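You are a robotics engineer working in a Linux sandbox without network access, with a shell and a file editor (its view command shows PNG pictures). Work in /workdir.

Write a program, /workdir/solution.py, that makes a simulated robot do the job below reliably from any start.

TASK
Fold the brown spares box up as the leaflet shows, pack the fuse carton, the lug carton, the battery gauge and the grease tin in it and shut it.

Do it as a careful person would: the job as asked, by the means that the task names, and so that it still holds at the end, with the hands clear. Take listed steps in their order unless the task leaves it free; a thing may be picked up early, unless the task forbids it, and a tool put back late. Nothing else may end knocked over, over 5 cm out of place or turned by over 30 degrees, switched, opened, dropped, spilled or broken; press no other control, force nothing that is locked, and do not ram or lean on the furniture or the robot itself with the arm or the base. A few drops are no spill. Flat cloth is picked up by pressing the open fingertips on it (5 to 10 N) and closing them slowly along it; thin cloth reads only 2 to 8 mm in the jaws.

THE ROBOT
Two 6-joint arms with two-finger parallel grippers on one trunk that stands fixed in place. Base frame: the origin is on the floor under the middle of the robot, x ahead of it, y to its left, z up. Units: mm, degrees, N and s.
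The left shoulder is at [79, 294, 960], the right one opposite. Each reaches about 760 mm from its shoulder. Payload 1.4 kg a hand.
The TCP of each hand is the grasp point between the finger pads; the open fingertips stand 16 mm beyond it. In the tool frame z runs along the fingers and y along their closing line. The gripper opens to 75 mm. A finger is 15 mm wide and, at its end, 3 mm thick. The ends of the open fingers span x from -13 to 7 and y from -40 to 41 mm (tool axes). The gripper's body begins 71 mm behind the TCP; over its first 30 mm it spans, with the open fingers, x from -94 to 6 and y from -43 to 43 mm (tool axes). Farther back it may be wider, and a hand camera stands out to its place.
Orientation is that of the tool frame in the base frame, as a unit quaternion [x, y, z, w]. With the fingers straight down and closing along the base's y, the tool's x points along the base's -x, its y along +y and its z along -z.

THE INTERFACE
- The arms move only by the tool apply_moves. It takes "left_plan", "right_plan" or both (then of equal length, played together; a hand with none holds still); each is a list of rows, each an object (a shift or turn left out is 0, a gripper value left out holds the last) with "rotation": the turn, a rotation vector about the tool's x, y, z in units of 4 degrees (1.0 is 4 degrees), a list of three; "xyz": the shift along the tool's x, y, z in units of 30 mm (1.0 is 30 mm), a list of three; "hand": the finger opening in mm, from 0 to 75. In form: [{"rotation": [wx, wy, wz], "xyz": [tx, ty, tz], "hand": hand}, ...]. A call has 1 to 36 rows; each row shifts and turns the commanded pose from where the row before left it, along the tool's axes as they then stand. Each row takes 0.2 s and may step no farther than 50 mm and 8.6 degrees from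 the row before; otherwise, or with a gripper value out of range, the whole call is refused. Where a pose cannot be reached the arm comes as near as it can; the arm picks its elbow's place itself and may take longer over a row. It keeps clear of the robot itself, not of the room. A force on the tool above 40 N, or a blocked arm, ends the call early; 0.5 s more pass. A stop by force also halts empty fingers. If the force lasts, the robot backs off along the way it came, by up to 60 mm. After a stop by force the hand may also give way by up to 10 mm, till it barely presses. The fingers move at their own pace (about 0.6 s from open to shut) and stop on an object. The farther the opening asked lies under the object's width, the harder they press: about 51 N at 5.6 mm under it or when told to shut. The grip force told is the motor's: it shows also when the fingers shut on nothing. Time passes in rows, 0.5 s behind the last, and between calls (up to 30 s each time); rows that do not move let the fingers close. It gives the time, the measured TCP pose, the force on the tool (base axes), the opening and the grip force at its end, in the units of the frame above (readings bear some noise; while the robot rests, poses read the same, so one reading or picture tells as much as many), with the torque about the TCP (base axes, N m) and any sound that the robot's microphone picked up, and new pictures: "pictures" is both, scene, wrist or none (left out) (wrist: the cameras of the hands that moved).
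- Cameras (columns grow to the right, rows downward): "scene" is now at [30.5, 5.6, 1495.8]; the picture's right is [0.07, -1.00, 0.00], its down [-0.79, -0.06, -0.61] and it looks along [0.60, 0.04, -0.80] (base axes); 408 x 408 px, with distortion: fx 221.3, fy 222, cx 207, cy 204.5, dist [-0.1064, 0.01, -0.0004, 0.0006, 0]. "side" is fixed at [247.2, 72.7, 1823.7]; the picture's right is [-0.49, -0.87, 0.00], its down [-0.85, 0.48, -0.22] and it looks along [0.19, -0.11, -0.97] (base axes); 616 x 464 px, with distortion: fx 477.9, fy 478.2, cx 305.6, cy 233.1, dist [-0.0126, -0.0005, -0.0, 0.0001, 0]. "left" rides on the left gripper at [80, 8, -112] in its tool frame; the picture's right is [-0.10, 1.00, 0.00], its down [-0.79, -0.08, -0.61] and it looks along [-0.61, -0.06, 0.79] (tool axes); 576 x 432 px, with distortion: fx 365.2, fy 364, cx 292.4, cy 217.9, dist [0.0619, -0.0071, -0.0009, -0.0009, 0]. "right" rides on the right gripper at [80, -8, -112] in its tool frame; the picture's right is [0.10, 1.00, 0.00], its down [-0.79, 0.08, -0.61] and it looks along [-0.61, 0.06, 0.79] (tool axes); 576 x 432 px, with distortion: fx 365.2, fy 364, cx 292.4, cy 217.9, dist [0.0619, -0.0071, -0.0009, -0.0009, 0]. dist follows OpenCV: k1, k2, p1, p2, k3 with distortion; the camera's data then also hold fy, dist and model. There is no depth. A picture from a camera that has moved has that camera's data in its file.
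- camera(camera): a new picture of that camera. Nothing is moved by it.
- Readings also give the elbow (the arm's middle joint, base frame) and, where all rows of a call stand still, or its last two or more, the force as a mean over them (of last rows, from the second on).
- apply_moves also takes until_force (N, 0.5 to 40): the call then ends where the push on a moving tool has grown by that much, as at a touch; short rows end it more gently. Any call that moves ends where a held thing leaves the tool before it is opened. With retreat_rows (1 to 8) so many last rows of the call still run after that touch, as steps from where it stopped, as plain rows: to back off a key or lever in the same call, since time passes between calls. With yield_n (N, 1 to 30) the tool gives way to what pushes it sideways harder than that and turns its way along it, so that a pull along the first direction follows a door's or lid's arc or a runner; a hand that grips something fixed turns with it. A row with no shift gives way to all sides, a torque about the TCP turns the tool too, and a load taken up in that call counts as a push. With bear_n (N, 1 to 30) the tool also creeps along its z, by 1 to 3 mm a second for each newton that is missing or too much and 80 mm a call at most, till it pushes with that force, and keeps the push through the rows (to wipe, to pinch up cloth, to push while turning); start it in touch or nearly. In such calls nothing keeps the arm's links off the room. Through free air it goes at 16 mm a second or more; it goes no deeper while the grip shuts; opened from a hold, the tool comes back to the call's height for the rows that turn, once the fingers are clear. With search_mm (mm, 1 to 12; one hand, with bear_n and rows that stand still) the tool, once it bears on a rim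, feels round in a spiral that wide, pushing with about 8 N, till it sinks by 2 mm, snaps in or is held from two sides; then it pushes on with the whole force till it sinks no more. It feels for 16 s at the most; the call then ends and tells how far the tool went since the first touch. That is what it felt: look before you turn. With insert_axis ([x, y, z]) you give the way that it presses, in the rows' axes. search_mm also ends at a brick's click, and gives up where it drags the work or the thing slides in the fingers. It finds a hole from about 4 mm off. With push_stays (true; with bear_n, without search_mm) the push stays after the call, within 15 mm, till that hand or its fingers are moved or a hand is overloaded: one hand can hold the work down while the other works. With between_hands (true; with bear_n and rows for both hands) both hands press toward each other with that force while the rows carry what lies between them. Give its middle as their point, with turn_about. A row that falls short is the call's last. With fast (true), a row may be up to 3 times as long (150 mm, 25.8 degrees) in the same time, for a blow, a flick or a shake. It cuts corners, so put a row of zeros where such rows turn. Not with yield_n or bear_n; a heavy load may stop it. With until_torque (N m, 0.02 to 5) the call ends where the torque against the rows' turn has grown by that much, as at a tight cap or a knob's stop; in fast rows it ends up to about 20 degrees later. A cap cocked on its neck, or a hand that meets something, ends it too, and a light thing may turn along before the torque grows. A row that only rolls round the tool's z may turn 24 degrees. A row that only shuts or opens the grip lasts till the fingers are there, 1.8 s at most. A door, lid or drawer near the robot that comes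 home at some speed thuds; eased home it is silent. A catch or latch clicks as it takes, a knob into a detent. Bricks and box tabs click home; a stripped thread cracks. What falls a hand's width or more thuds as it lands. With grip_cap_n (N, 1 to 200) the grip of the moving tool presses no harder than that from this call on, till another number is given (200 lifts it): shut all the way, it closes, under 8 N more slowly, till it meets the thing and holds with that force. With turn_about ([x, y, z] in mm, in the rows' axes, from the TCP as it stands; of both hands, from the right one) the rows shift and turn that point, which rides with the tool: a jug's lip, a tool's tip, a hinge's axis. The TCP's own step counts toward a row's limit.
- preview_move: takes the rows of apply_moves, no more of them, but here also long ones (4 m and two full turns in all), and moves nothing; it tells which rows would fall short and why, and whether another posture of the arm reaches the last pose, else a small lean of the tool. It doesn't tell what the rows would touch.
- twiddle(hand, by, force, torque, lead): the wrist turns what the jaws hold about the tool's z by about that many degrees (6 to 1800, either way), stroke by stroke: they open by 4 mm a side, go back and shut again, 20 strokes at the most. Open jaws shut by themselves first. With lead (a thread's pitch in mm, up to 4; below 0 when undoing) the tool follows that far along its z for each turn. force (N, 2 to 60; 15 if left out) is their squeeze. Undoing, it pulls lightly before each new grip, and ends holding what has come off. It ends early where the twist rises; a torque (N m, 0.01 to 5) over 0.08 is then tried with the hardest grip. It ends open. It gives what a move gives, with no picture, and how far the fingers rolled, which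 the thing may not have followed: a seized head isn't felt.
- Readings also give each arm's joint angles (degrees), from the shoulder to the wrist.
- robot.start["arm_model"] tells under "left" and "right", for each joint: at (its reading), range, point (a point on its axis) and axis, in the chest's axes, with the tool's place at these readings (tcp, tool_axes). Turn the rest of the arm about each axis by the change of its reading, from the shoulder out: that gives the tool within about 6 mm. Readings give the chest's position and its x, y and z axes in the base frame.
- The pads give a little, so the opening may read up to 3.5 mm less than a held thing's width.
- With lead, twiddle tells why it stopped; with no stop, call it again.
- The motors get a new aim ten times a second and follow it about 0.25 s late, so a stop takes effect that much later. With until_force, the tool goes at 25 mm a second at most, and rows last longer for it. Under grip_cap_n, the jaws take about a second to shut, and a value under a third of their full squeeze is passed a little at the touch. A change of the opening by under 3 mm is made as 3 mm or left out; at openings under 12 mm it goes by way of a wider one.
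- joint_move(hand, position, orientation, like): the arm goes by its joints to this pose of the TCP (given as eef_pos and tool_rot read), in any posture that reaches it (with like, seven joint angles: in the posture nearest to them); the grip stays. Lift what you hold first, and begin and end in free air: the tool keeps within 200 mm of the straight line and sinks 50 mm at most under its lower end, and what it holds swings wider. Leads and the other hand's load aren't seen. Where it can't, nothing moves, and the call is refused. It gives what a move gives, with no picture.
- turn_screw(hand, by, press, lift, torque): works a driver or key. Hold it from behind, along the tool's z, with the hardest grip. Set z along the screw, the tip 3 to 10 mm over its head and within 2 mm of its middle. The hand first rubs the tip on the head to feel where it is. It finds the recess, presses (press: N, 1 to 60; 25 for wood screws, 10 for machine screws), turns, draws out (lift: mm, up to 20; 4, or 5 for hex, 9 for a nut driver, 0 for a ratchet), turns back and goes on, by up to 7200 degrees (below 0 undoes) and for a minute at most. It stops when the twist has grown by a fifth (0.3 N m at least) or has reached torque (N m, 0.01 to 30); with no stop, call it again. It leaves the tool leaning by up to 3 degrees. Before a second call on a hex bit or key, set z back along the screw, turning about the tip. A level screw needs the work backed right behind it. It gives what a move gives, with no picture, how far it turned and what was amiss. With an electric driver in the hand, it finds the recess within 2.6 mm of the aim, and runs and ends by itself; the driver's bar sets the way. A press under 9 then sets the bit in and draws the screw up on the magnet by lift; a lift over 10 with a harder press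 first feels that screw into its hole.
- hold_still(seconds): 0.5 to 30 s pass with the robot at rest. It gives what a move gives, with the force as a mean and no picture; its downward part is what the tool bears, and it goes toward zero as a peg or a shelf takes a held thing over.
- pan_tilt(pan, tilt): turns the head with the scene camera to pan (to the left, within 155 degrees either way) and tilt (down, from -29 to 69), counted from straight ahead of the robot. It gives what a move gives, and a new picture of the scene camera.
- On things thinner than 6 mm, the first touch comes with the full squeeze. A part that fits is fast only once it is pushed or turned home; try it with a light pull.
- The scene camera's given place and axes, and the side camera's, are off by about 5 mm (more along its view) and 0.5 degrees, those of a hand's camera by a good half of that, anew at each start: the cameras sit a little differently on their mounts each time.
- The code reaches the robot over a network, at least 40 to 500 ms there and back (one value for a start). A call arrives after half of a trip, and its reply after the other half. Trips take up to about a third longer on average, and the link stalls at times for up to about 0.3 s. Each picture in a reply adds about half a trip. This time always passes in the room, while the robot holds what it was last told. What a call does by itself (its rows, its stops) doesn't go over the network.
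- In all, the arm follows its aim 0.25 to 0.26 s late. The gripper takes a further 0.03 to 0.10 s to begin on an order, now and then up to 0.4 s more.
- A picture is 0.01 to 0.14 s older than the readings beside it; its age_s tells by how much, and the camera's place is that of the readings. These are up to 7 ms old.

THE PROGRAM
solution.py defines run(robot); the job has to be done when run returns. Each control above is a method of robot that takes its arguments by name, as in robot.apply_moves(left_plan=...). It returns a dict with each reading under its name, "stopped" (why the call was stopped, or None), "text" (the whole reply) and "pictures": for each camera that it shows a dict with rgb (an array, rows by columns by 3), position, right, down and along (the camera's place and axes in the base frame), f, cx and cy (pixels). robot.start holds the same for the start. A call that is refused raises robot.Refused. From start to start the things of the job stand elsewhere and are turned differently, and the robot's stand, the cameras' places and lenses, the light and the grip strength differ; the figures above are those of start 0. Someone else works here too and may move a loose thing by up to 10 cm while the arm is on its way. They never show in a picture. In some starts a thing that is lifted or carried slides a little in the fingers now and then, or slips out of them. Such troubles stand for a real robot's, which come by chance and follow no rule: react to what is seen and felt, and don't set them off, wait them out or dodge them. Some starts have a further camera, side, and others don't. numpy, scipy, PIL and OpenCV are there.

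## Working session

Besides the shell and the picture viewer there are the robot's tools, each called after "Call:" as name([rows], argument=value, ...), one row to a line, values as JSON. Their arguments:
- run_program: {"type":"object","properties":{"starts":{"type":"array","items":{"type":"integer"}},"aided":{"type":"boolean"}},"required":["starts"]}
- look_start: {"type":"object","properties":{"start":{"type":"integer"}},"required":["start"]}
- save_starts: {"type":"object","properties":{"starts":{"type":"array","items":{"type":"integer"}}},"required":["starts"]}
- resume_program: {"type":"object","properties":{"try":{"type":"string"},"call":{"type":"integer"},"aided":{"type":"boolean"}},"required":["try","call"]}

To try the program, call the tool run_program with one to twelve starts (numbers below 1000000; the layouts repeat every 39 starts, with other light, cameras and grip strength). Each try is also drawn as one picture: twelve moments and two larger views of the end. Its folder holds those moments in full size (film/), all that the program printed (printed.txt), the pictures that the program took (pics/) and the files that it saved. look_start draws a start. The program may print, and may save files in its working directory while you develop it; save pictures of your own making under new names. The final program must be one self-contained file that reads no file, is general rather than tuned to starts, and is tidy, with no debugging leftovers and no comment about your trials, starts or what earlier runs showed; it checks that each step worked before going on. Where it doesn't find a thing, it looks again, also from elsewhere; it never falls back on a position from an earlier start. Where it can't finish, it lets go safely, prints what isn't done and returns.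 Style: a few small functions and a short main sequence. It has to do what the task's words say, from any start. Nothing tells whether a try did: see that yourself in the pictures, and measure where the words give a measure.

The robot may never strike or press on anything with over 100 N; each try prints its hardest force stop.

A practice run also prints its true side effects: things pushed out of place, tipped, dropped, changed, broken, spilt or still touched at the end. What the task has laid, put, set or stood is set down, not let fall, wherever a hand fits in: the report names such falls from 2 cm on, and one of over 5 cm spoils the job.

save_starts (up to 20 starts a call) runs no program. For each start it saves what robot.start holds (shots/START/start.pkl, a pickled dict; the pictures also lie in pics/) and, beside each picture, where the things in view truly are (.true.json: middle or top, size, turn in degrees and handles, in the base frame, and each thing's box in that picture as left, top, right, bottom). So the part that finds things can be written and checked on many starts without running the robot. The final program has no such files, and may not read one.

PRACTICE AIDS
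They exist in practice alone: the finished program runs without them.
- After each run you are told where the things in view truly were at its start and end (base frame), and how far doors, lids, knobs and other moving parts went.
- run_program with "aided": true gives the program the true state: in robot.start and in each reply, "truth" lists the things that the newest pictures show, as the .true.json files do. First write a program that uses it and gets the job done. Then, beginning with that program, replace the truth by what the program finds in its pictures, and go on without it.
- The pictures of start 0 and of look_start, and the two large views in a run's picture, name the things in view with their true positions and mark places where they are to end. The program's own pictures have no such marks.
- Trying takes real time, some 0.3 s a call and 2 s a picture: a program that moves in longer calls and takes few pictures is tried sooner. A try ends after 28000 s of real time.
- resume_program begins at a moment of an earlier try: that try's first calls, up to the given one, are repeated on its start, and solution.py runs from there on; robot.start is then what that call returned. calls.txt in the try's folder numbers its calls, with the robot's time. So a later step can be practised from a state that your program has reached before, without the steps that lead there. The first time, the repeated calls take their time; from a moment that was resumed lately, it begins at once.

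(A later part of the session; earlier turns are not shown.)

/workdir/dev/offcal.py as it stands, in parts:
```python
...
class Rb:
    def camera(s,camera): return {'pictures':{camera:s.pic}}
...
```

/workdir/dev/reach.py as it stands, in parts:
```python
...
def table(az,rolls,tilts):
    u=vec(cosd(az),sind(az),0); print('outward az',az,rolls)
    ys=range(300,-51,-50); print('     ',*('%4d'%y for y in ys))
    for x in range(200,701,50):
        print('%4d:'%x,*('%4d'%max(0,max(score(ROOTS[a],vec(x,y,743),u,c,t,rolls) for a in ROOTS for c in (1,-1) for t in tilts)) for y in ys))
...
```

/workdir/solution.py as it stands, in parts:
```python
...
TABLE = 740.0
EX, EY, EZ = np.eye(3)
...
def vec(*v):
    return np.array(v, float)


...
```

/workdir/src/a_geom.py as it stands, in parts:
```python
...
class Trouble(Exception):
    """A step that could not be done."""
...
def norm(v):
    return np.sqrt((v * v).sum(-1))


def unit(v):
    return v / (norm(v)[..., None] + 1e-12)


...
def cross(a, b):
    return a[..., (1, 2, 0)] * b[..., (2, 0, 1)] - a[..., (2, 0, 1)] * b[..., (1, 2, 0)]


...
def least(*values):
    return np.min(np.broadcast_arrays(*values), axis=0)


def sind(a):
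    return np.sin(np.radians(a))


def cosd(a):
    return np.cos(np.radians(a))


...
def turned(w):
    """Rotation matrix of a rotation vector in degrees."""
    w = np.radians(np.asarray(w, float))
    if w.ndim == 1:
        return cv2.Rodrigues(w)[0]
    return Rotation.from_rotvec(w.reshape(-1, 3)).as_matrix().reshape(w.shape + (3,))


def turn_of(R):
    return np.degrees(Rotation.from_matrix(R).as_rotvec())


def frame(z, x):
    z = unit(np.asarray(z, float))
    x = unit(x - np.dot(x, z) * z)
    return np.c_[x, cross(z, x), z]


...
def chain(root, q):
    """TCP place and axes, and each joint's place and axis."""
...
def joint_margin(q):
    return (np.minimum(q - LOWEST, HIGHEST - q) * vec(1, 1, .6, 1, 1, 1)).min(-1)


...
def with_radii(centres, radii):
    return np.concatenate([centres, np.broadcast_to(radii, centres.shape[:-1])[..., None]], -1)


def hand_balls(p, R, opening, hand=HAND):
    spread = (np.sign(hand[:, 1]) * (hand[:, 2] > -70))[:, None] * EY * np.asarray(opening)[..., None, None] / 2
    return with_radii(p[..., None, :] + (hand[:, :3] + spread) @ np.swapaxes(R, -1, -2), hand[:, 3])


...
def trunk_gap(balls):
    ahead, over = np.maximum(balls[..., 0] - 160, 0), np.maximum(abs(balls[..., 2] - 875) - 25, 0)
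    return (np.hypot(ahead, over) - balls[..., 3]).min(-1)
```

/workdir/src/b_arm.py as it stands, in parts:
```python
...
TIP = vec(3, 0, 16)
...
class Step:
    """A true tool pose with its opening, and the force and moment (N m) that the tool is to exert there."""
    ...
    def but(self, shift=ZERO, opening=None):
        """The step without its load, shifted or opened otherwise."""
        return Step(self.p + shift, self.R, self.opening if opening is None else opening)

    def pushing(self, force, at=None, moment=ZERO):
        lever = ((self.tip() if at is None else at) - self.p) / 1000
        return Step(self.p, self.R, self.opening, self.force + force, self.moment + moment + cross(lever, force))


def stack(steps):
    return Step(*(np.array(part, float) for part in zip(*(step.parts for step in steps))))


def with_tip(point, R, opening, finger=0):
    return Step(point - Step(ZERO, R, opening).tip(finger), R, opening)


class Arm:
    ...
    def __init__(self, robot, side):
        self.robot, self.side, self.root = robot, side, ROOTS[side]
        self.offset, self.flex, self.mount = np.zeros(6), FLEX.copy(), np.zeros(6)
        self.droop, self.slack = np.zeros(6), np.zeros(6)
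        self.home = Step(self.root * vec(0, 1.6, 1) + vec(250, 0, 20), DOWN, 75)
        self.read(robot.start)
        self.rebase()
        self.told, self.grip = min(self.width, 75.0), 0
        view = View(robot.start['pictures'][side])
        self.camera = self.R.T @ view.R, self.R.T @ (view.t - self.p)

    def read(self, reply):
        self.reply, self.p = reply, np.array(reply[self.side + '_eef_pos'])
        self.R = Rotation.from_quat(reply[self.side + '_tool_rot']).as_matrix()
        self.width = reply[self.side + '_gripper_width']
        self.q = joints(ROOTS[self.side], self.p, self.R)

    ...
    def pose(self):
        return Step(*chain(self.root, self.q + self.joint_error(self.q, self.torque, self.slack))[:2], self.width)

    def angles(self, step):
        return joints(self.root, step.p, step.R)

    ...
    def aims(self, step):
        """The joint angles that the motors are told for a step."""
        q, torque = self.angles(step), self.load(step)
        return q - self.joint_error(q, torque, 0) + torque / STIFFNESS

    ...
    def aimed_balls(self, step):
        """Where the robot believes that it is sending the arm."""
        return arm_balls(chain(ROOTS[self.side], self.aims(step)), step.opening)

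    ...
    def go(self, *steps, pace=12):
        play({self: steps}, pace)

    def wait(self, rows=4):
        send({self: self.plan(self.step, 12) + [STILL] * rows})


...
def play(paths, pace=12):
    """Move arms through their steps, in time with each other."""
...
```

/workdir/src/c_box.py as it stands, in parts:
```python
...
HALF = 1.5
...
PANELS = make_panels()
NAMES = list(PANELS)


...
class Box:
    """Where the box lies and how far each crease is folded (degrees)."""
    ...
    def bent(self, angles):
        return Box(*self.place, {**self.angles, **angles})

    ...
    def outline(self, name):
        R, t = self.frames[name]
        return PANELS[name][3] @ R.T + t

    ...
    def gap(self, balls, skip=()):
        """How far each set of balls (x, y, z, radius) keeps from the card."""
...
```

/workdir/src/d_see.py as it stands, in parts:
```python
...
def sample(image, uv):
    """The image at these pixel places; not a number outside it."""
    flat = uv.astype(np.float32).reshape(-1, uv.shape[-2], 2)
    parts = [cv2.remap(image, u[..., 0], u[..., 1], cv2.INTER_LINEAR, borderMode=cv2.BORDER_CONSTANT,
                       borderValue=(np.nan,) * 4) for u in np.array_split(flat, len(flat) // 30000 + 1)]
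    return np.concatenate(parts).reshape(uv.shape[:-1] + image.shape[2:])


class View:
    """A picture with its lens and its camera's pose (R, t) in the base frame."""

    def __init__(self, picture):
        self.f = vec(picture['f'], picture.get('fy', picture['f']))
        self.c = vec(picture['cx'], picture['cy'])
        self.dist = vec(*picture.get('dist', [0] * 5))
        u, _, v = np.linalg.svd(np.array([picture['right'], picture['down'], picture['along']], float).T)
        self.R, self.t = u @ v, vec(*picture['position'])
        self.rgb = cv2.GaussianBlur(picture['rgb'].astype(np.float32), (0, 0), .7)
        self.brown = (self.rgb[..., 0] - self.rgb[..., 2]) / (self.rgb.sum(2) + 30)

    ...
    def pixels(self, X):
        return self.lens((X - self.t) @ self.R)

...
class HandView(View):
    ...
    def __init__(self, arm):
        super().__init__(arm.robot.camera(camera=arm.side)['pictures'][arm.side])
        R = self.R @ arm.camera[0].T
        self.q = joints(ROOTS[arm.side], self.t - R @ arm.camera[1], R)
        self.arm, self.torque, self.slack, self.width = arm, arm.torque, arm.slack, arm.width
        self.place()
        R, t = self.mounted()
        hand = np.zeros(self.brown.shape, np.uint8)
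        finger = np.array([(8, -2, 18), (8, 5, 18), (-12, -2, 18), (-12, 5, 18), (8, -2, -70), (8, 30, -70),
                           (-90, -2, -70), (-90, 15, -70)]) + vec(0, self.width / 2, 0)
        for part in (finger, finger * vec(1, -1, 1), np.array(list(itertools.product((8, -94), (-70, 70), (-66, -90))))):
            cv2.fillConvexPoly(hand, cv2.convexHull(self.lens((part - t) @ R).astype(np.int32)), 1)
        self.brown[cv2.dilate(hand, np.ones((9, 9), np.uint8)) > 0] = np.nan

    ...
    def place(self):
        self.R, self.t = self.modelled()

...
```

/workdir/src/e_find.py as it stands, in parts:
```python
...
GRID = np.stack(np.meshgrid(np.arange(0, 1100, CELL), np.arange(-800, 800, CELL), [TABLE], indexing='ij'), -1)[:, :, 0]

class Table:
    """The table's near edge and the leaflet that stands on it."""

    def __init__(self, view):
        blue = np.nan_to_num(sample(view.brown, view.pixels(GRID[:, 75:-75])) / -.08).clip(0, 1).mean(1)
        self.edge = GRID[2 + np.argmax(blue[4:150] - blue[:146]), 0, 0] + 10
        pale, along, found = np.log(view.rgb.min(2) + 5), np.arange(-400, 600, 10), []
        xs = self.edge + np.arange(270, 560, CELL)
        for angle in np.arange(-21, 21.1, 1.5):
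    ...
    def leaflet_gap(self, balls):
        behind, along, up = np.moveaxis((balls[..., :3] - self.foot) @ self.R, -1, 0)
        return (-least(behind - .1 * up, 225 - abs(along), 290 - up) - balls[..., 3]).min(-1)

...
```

View /tmp/m.png

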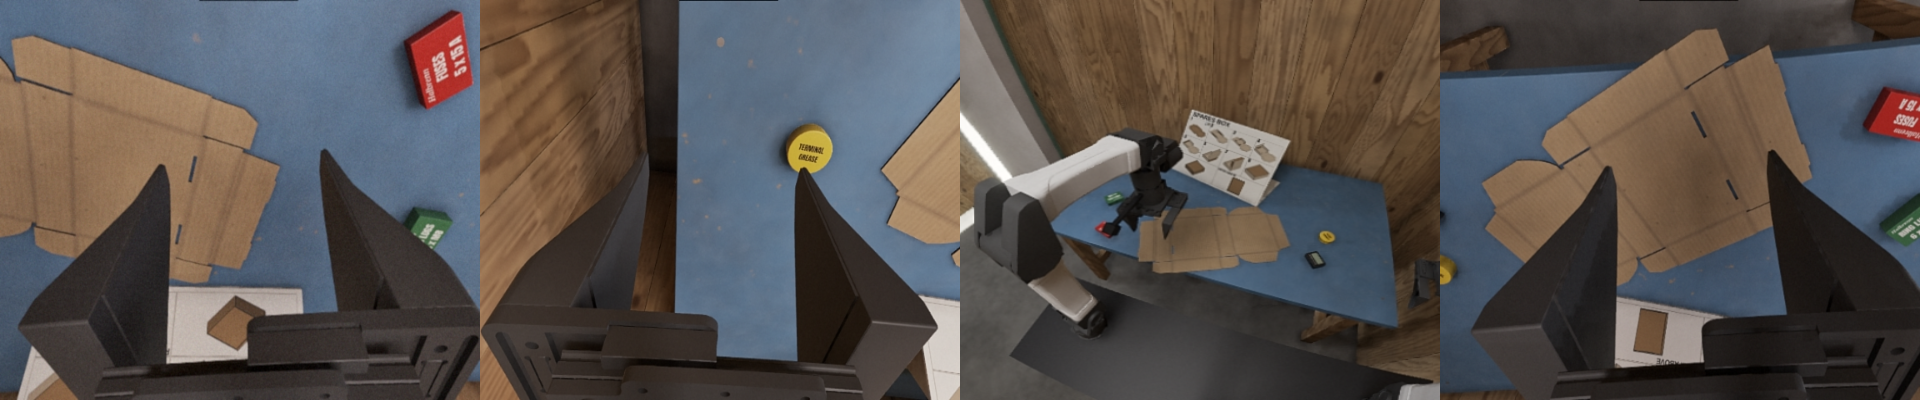

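```bash
cd /workdir; python3 - <<'E'
s=open('src/d_see.py').read()
s=s.replace("def __init__(self, picture):\n","def __init__(self, picture, gains=1):\n")
s=s.replace("picture['rgb'].astype(np.float32), (0, 0), .7)","(picture['rgb'] * gains).astype(np.float32), (0, 0), .7)")
s=s.replace("super().__init__(arm.robot.camera(camera=arm.side)['pictures'][arm.side])","super().__init__(shoot(arm.robot, arm.side), arm.gains)")
s=s.replace("class View:","def shoot(robot, camera):\n    return robot.camera(camera=camera)['pictures'][camera]\n\n\nclass View:")
open('src/d_see.py','w').write(s)
s=open('src/b_arm.py').read()
s=s.replace("self.told, self.grip = min(self.width, 75.0), 0","self.told, self.grip, self.gains = min(self.width, 75.0), 0, 1")
open('src/b_arm.py','w').write(s)
s=open('src/e_find.py').read()
s=s.replace('''class Table:''','''def white_balance(picture):
    """The gains that give the table its usual blue in a camera's picture."""
    view = View(picture)
    seen = sample(view.rgb, view.pixels(GRID[90:160, 70:330])).reshape(-1, 3) + 1
    tint = seen[:, 0] / seen[:, 2]
    return vec(72, 90, 111) / np.median(seen[tint <= np.nanpercentile(tint, 50)], axis=0)


class Table:''')
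open('src/e_find.py','w').write(s)
E
git mv src/e_cal.py src/h_cal.py 2>/dev/null || mv src/e_cal.py src/h_cal.py
cat > src/f_plan.py <<'E'
# ---------------------------------------------------------------- planning: which arm, which way, and where the box has to lie

PRESS_TILTS, PRESS_TURNS = map(np.array, zip(*(
    (tilt, frame(turned(az * EZ) @ vec(sind(tilt), 0, -cosd(tilt)), turned(roll * EZ) @ EX))
    for tilt in (0, 15, 30, 45) for az in range(0, 360, 45 if tilt else 360) for roll in range(0, 360, 45))))
ENOUGH, AMPLE = 5, 18


class Task:
    """One thing to do to the box. Its ways are (cost, way); path gives a way's key steps."""
    touches, after, hold = (), (), 0

    def ready(self, box):
        return all(task.done(box) for task in self.after)

    def footing(self, way):
        """Points of the box frame that have to lie on the table."""
        return [(0, 0)]


def arm_room(world, arm, steps, hand=HAND_OUTLINE):
    """How far an arm keeps from its joints' limits, its trunk, the table and the leaflet at each step."""
    balls = arm.balls(steps, hand)
    low = np.where(balls[..., 3] > 14, balls[..., 2] - balls[..., 3], np.inf).min(-1)
    return least(2 * joint_margin(arm.aims(steps)) + 2, trunk_gap(balls) - 18, 2 * (low - TABLE) + 10,
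                 world.table.leaflet_gap(balls) - 10, 2 * gap(balls, world.item_balls()) + 10, 30)


def placed(places, points, free=False):
    """Box frame points, or free vectors, for each of many places (x, y, yaw) of the box."""
    moved = np.einsum('pij,...j->p...i', turned(places[:, 2:] * EZ), points)
    return moved if free else moved + (places * (1, 1, 0)).reshape((-1,) + (1,) * (points.ndim - 1) + (3,))


def way_rooms(world, task, places):
    """The room that each place, arm and way leaves for a task, and what the ways cost."""
    box = world.box.moved(0, 0, 0)
    steps = stack([stack(task.path(box, way)) for _, way in task.ways])
    fixed = np.full(len(task.ways), 30.)
    if task.ready(box):
        fixed = 3 * box.gap(hand_balls(steps.p, steps.R, steps.opening), task.touches).min(-1) + 15
    footing = placed(places, np.array([[(x, y, 0) for x, y in task.footing(way)] for _, way in task.ways]))
    fixed = np.minimum(fixed, footing[..., 0].min(-1) - world.table.edge)
    steps = Step(placed(places, steps.p), placed(places, steps.R.swapaxes(-1, -2), True).swapaxes(-1, -2),
                 np.broadcast_to(steps.opening, (len(places),) + steps.opening.shape),
                 placed(places, steps.force, True), placed(places, steps.moment, True))
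    rooms = np.full((len(places), 2, len(task.ways)), -99.)
    for i, arm in enumerate(world.arms):
        near = (fixed > 0) & (joint_margin(arm.angles(steps)).min(-1) > -3)
        rooms[:, i][near] = np.minimum(fixed[near], arm_room(world, arm, steps[near]).min(-1))
    return rooms, np.array([cost for cost, _ in task.ways])


def presses(world, arm, boxes, spots, force):
    """Steps (choice, box) with which a shut hand can press on these spots; their room, and each one's spot and cost."""
    tips = np.array([[box.at(x, y, 3) for box in boxes] for x, y in spots])
    spot, turn = np.indices((len(spots), len(PRESS_TURNS))).reshape(2, -1)
    R = np.repeat(PRESS_TURNS[turn, None], len(boxes), 1)
    p, force = tips[spot] - R @ TIP, np.broadcast_to(-force * EZ, R.shape[:-1])
    steps = Step(p, R, np.zeros(p.shape[:-1]), force, cross(R @ TIP, force) / 1000)
    near = (joint_margin(arm.angles(steps)).min(-1) > 0) & (tips[spot, :, 0].min(-1) > world.table.edge + 12)
    steps, spot, turn = steps[near], spot[near], turn[near]
    room = np.minimum(arm_room(world, arm, steps), arm_room(world, arm, steps.but(60 * EZ))).min(-1)
    balls = hand_balls(steps.p, steps.R, steps.opening, HAND[::3])
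    for i, box in enumerate(boxes):
        raised = [name for name in PANELS if box.outline(name)[:, 2].max() > TABLE + 9]
        room = np.minimum(room, 2 * box.gap(balls[:, i], set(PANELS) - set(raised)))
    return steps, room, spot, .15 * PRESS_TILTS[turn]


def apart(arm, steps, other, other_steps):
    """The room between two arms, as they stand and as they are aimed."""
    return np.minimum(gap(arm.balls(steps), other.balls(other_steps)) - 12,
                      gap(arm.aimed_balls(steps), other.aimed_balls(other_steps)) - 20)


def best_hold(world, box, task, arm, way):
    """The best step for the other hand to hold the box down with, and its room."""
    holder, path = world.other(arm), stack(task.path(box, way))
    steps, room, spot, cost = presses(world, holder, [box], task.holds(way), task.hold)
    steps, cost = steps[:, 0], cost + .5 * spot
    room = np.minimum(room, gap(holder.balls(steps, HAND_OUTLINE), arm.balls(path, HAND_OUTLINE)) - 25)
    best = np.argsort(cost - room)[:25]
    if not len(best):
        return None, -99
    room = np.minimum(room[best], apart(holder, steps[best], arm, path))
    k = np.argmax(room - cost[best] * (room > ENOUGH))
    return steps[best[k]], room[k]


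def best_plan(world, box, task, need):
    """(arm, way, hold) to do a task with where this box lies, or None."""
    rooms, costs = way_rooms(world, task, vec(*box.place)[None])
    order = np.argsort((costs - rooms[0]).ravel())
    for i, k in [ik for ik in zip(*np.unravel_index(order, rooms[0].shape)) if rooms[0][ik] >= need][:4]:
        arm, way = world.arms[i], task.ways[k][1]
        hold, room = best_hold(world, box, task, arm, way) if task.hold else (None, need)
        if room >= need:
            return arm, way, hold


def lying_room(world, places):
    """For places of the box: the room to the leaflet, to the table's edge and the trunk, and to each loose item."""
    box = world.box.moved(0, 0, 0)
    corners = placed(places, box.corners())
    weight = placed(places, np.average([box.outline(n).mean(0) for n in PANELS], 0, [AREAS[n] for n in PANELS]))
    firm = least(weight[:, 0] - 45, places[:, 0] - 55) - world.table.edge
    clear = np.minimum(norm(corners[..., :2]).min(-1) - 130, trunk_gap(with_radii(corners, 20)))
    items = world.item_balls()
    local = np.einsum('pji,pnj->pni', turned(places[:, 2:] * EZ), items[:, :3] - (places * (1, 1, 0))[:, None])
    return (world.table.leaflet_gap(with_radii(corners, 25)), np.minimum(firm, clear),
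            box.gap(with_radii(local, items[:, 3])[:, :, None]) + np.zeros(local.shape[:2]))


def slide_paths(world, places, count):
    """The box's way to each place, drawn back from the leaflet where need be."""
    start = vec(*world.box.place)
    paths = start + (places - start)[:, None] * np.linspace(0, 1, count)[:, None]
    back = np.minimum(lying_room(world, paths.reshape(-1, 3))[0], 0).reshape(-1, count)
    paths[:, 1:, 0] += 1.05 * back[:, 1:]
    return paths


def best_place(world, tasks):
    """A place for the box that suits most of these tasks, and the items that lie in the way there."""
    box, edge = world.box, world.table.edge
    places = np.array(list(itertools.product(np.arange(max(edge + 60, 260), min(edge + 340, 620), 20),
                                             np.arange(-200, 251, 50), box.yaw + np.arange(-180, 181, 15))))
    places = places[np.minimum(*lying_room(world, places)[:2]) > 5]
    _, firm, items = lying_room(world, slide_paths(world, places, 7)[:, 1:].reshape(-1, 3))
    firm, blocked = firm.reshape(len(places), 6).min(1) > -10, (items.reshape(len(places), 6, -1) < 0).any(1)
    places, blocked = places[firm], blocked[firm]
    rooms = np.array([way_rooms(world, task, places)[0].max((1, 2), initial=-99) for task in tasks])
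    ready = np.array([task.ready(box) for task in tasks])
    score = np.where(ready, 1, .4) @ np.interp(rooms, (ENOUGH, AMPLE, 30), (0, 1, 1.1)) - 1.5 * blocked.sum(1)
    score -= abs(places[:, 2] - box.yaw) / 150 + norm(places[:, :2] - (box.x, box.y)) / 600
    for need in (AMPLE, ENOUGH + 4):
        for k in [k for k in np.argsort(-score) if (rooms[ready, k] >= need).any()][:12]:
            if any(best_plan(world, box.moved(*places[k]), task, need * .7)
                   for task, room in zip(tasks, rooms[:, k]) if room >= need and task.ready(box)):
                return places[k], [name for name, b in zip(world.items, blocked[k]) if b]
    raise Trouble('there is no place on the table where the arms can do the next fold')
E
cat > src/g_move.py <<'E'
# ---------------------------------------------------------------- moving the arms and the box

def route(world, arm, goal):
    """Steps through free air to a goal."""
    other, start, end = world.other(arm), arm.angles(arm.step), arm.angles(goal)
    others = np.vstack([other.balls(other.step), other.aimed_balls(other.step)])
    count = int(abs((end - start) * vec(1, 1, 1, .5, .5, .4)).max() / 4) + 3
    s, rng, best = np.linspace(0, 1, count)[:, None], np.random.default_rng(0), (-99, None)
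    for tries, spread in ((1, 0), (30, .6), (40, 1.2), (60, 2.2)):
        bends = spread * rng.normal(size=(2, tries, 1, 6)) * vec(8, 8, 8, 12, 12, 25)
        q = start + s * (end - start) + sind(180 * s) * (bends[0] + spread * vec(0, -8, -4, 10, 0, 0))
        q += sind(360 * s) * bends[1] / 2
        openings = np.tile(arm.step.opening + s[:, 0] * (goal.opening - arm.step.opening), (tries, 1))
        steps = Step(*chain(arm.root, q)[:2], openings, 0 * q[..., :3], 0 * q[..., :3])
        balls = arm.balls(steps)
        room = least(arm_room(world, arm, steps, HAND), gap(balls, others) - 20, world.box.gap(balls) - 5,
                     (balls[..., 2] - balls[..., 3]).min(-1) - TABLE - 20)
        spare = room.min(1) - min(12, room[0, 0] - 2, room[0, -1] - 2)
        if spare.max() > best[0]:
            best = spare.max(), steps[spare.argmax()]
        if best[0] >= 0:
            break
    if best[0] < -10:
        raise Trouble('there is no free way for the %s arm' % arm.side)
    return [best[1][i] for i in range(1, count)]


def travel(world, arm, goal):
    arm.go(*route(world, arm, goal), pace=32)


def park(world, *arms):
    """Bring arms out of the way, and the robot's aim for them back in step with ours."""
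    for arm in arms:
        if norm(arm.step.p - arm.home.p) > 10:
            travel(world, arm, arm.home)
        if abs(arm.q - arm.wish).max() > 2:
            arm.read(arm.robot.joint_move(hand=arm.side, position=arm.sent[0].tolist(),
                                          orientation=Rotation.from_matrix(arm.sent[1]).as_quat().tolist()))


def press_down(world, holds):
    """Bring shut hands down on the card, each to its step."""
    for arm, step in holds.items():
        travel(world, arm, step.but(60 * EZ))
    play({arm: [step.but(6 * EZ)] for arm, step in holds.items()}, 15)
    play({arm: [step.but(), step] for arm, step in holds.items()}, 4)


def lift_off(*arms):
    play({arm: [arm.step.but(), arm.step.but(60 * EZ)] for arm in arms}, 10)


def drag_grips(world, boxes):
    """For both hands, steps that press on the card and carry it through these places; None if there are none."""
    flat = [(x, y) for x in (-62, 0, 62) for y in (-155, -100, -45, 0, 45, 100, 160, 240)
            if world.box.outline(PANEL_ALONG[np.searchsorted(PANEL_ENDS, y)])[:, 2].max() < TABLE + 8]
    choices = []
    for arm in world.arms:
        steps, room, spot, cost = presses(world, arm, boxes, flat, 6)
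        order = [k for k in np.argsort(cost - room) if room[k] > ENOUGH]
        keep = [k for i in range(len(flat)) for k in [k for k in order if spot[k] == i][:24:3]]
        choices.append((steps[keep], (room - cost)[keep]))
    (left, left_score), (right, right_score) = choices
    between = left.p[:, None] - right.p
    score = np.minimum(left_score[:, None], right_score) + np.minimum(norm(between).min(-1), 260) / 4
    score += np.minimum(between[..., 1].min(-1), 100) / 10
    for k in np.argsort(-score.ravel())[:60]:
        a, b = left[k // score.shape[1]], right[k % score.shape[1]]
        if all(apart(world.arms[0], a[i], world.arms[1], b[i]) > 10 for i in range(len(boxes))):
            return a, b


def drag(world, place):
    """Slide the box toward a place with a fingertip of each hand; it may get only part of the way."""
    box, way = world.box, slide_paths(world, place[None], 25)[0]
    for part in (1, .5, .25):
        path = way[:int(24 * part * min(1, 62 / (abs(place[2] - box.yaw) + 1))) + 1]
        boxes = [box.moved(*p) for p in path]
        grips = drag_grips(world, [boxes[0], boxes[len(boxes) // 2], boxes[-1]])
        if grips:
            break
    else:
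        raise Trouble('the hands find no grip to slide the box with')
    holds, paths = {arm: steps[0] for arm, steps in zip(world.arms, grips)}, {}
    for arm, step in holds.items():
        tips = np.array([b.at(*(step.tip() - box.t) @ box.R) for b in boxes])
        paths[arm] = [with_tip(b, step.R, 0).pushing(step.force + 2.7 * unit(b - a)) for a, b in zip(tips, tips[1:])]
    press_down(world, holds)
    play(paths, 8)
    world.box = boxes[-1]
    lift_off(*world.arms)
E
cat > src/i_fold.py <<'E'
# ---------------------------------------------------------------- the folds

def crease_line(box, name, along):
    """A point of a panel's crease, the crease's axis, and the way out from it over the flat blank."""
    parent, hinge, axis, _, _ = PANELS[name]
    return box.at(*(hinge + along * axis), parent), box.way(*axis, parent), box.way(*cross(EZ, axis), parent)


def astride(out, outer, tilt, roll):
    """Fingers down and closing along out, with this finger outermost; tilted along the crease and rolled about it."""
    return turned(roll * cross(out, EZ)) @ turned(-tilt * out) @ frame(-EZ, outer * cross(EZ, out))


class Pinch(Task):
    """Start a flat panel's fold: one fingertip presses on the crease, the other's pad rolls the edge up."""

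    def __init__(self, name, width, goal, rolls, after=()):
        self.name, self.width, self.goal, self.rolls, self.after = name, width, goal, rolls, after
        self.ways = [(.3 * abs(tilt) + .1 * abs(along), (along, outer, tilt))
                     for along in (0, 30, -30) for outer in (1, -1) for tilt in (0, 12, -12)]
        self.touches = [n for n in PANELS if name in lineage(n)] + lineage(name)

    def __str__(self):
        return 'lifting the ' + title(self.name)

    def done(self, box):
        return box.angles[self.name] >= self.goal

    def step(self, box, way, roll, opening, inset=4, lift=0, inner=0, outer=0, moment=0):
        along, finger, tilt = way
        point, axis, out = crease_line(box, self.name, along)
        tip = point - inset * out + (HALF + lift + 3 * abs(sind(tilt))) * EZ
        step = with_tip(tip, astride(out, finger, tilt, roll), opening, -finger)
        return step.pushing(-inner * EZ, tip, moment * axis).pushing(-outer * EZ, step.tip(finger))

    def hover(self, box, way):
        return self.step(box, way, -3, 75, 14, 60)

    def path(self, box, way):
        return [self.hover(box, way), self.step(box, way, -4, self.width + 9, inner=12, outer=4),
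                self.step(box, way, self.rolls[-1], self.width, inner=15, moment=.2)]

    def footing(self, way):
        point, _, out = crease_line(Box(0, 0, 0), self.name, way[0])
        return [(point + d * out)[:2] for d in (-20, self.width + 10)]

    def do(self, world, arm, way, _):
        travel(world, arm, self.hover(world.box, way))
        for _ in range(4):
            if self.done(world.look(arm, self.name)):
                break
            self.pinch(arm, world.box, way)
        else:
            world.look(arm, self.name)

    def pinch(self, arm, box, way):
        point, axis, out = crease_line(box, self.name, way[0])
        opening = self.width * cosd(box.angles[self.name]) + 9
        level = -np.degrees(np.arcsin(3 / opening))

        def at(*args, **loads):
            return self.step(box, way, *args, **loads)

        def inset():
            return np.clip((point - arm.pose().tip(-way[1])) @ out, -5, 12)
        arm.go(at(level, opening, 4, 30), at(level, opening, 4, 6), pace=15)
        arm.go(at(level, opening), at(level, opening, inner=8, outer=7), pace=4)
        level += turn_of(arm.pose().R @ arm.step.R.T) @ axis
        d, lift = inset(), (arm.pose().tip(-way[1]) - arm.step.tip(-way[1]))[2]
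        arm.go(at(level, opening, d, lift, 12, 4), pace=4)
        arm.grip = 14
        arm.go(at(level, opening - 9, d - 3, lift, 12, 4), pace=3)
        arm.wait()
        for roll in self.rolls:
            d = inset()
            arm.go(at(roll, arm.width, d, lift, 15, moment=self.moment), pace=6)
            if arm.width < 20:
                break
        arm.go(at(10, arm.width, d, inner=4), pace=12)
        arm.grip = 0
        arm.go(arm.step.but(3 * EZ, min(75, opening + 8)))
        arm.go(self.hover(box, way), pace=20)

    moment = .2


class Twist(Task):
    """Take a panel by its faces and fold it far past square, since the card springs back."""

    def __init__(self, name, goal, after):
        self.name, self.goal, self.after = name, goal, after
        self.touches = [n for n in PANELS if name in lineage(n)]

    def __str__(self):
        return 'folding the ' + title(self.name)

    def done(self, box):
        return box.angles[self.name] >= self.goal

    def step(self, box, way, angle, opening, back=0):
        tip, lean, finger = way
        box, z = box.bent({self.name: angle}), turned(lean * EZ) @ cross(PANELS[self.name][2], EZ)
        R = frame(box.way(*z, self.name), finger * box.way(*cross(EZ, z), self.name))
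        return with_tip(box.at(*tip, HALF, self.name) - back * R[:, 2], R, opening)


class Wall(Twist):
    """A panel that hinges on one lying on the table; pushing down on the crease keeps that one there."""

    def __init__(self, name, goal, after, depth, turns):
        super().__init__(name, goal, after)
        _, hinge, axis, _, _ = PANELS[name]
        self.turns = turns
        self.ways = [(.1 * abs(lean) + .05 * abs(along), ((hinge + along * axis + depth * cross(EZ, axis))[:2], lean, finger))
                     for along in (0, 30, -30) for lean in (0, 15, -15, 30, -30, 45, -45) for finger in (1, -1)]

    def loaded(self, box, way, angle, moment, down=8):
        point, axis, _ = crease_line(box, self.name, 0)
        step = self.step(box, way, angle, 3)
        return step.pushing(-down * EZ, point + axis * ((step.tip() - point) @ axis), moment * axis)

    def path(self, box, way):
        return [self.step(box, way, 82, 60, 50), self.loaded(box, way, 85, 0, 4), self.loaded(box, way, 120, .15),
                self.loaded(box, way, *self.turns[-1])]

    def footing(self, way):
        return [way[0] - d * cross(EZ, PANELS[self.name][2])[:2] for d in (10, 140)]

    def do(self, world, arm, way, _):
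        travel(world, arm, self.step(world.box, way, 82, 60, 50))
        box = world.look(arm, self.name)
        arm.go(self.step(box, way, 82, 60, 40), self.step(box, way, 82, 60))
        arm.grip = 200
        arm.go(self.loaded(box, way, 85, 0, 4), self.loaded(box, way, 90, .05, 6), pace=6)
        arm.wait()
        arm.go(*(self.loaded(box, way, *turn) for turn in self.turns), pace=8)
        world.robot.hold_still(seconds=15)
        arm.go(self.loaded(box, way, 120, 0, 5), self.loaded(box, way, 90, 0, 3))
        arm.grip = 0
        arm.go(self.step(box, way, 88, 40))
        arm.go(self.step(box, way, 82, 60, 50))
        world.look(arm, self.name)


class Ear(Twist):
    """An ear of a standing side, taken from above while the other hand holds the box down."""
    hold = 12

    def __init__(self, name, goal, after):
        super().__init__(name, goal, after)
        self.s, self.f = name[1], PANELS[name][2][0]
        self.ways = [(.1 * abs(lean) + 10 * (finger * self.s * self.f > 0),
                      (vec(136 - 16 * cosd(lean), 109.3 - 16 * sind(lean)) * (self.s, self.f),
                       self.s * self.f * (lean - 90), finger))
                     for lean in (0, 15, -15, 30, -30, 45) for finger in (1, -1)]

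    def upright(self, box):
        return box if self.ready(box) else box.bent({('side', self.s): 88})

    def path(self, box, way):
        box, rest = self.upright(box), box.angles[self.name]
        return [self.step(box, way, *at) for at in ((rest, 30, 40), (rest, 30), (45, 3), (100, 3), (153, 3), (85, 20, 40))]

    def holds(self, way):
        return [(x, y) for y in (-self.f * 45, 110, 170, -100, 240, -155) for x in (-60 * self.s, 0, 60 * self.s)]

    def do(self, world, arm, way, hold):
        press_down(world, {world.other(arm): hold})
        travel(world, arm, self.path(world.box, way)[0])
        box = world.look(arm, self.name)
        rest, (point, axis, _) = box.angles[self.name], crease_line(box, self.name, 0)
        lever = (point - hold.tip()) * (1, 1, 0)

        def turning(angle, moment):
            force = 1000 * moment * axis[2] * cross(lever, EZ) / (lever @ lever)
            return self.step(box, way, angle, 3).pushing(force, point, moment * axis)
        arm.go(*self.path(box, way)[:2])
        arm.grip = 60
        arm.go(turning(rest, 0))
        arm.wait()
        arm.go(*(turning(a, .08) for a in np.linspace(rest, 145, 12)[1:]), turning(153, .25), pace=10)
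        world.robot.hold_still(seconds=10)
        arm.go(*(turning(a, 0) for a in (140, 120, 102, 85)))
        arm.grip = 0
        arm.go(self.step(box, way, 85, 20))
        arm.go(self.step(box, way, 85, 20, 40))
        world.look(arm, self.name)
        lift_off(world.other(arm))
E
python3 - <<'E'
s=open('/workdir/src/c_box.py').read()
s=s.replace("NAMES = list(PANELS)\n",'''AREAS = {name: cv2.contourArea(panel[3][:, :2].astype(np.float32)) for name, panel in PANELS.items()}
PANEL_ALONG, PANEL_ENDS = ('inner', 'front', 'base', 'back', 'lid'), (-128, -76.5, 76.5, 124.6)


def lineage(name):
    """A panel and those that it hangs on."""
    return [name] + lineage(PANELS[name][0]) if name else []


def title(name):
    return name if isinstance(name, str) else ('right ' if name[1] > 0 else 'left ') + name[0]
''')
open('/workdir/src/c_box.py','w').write(s)
E
grep -n "NAMES" src/*.py
```

```text
(no output)
```

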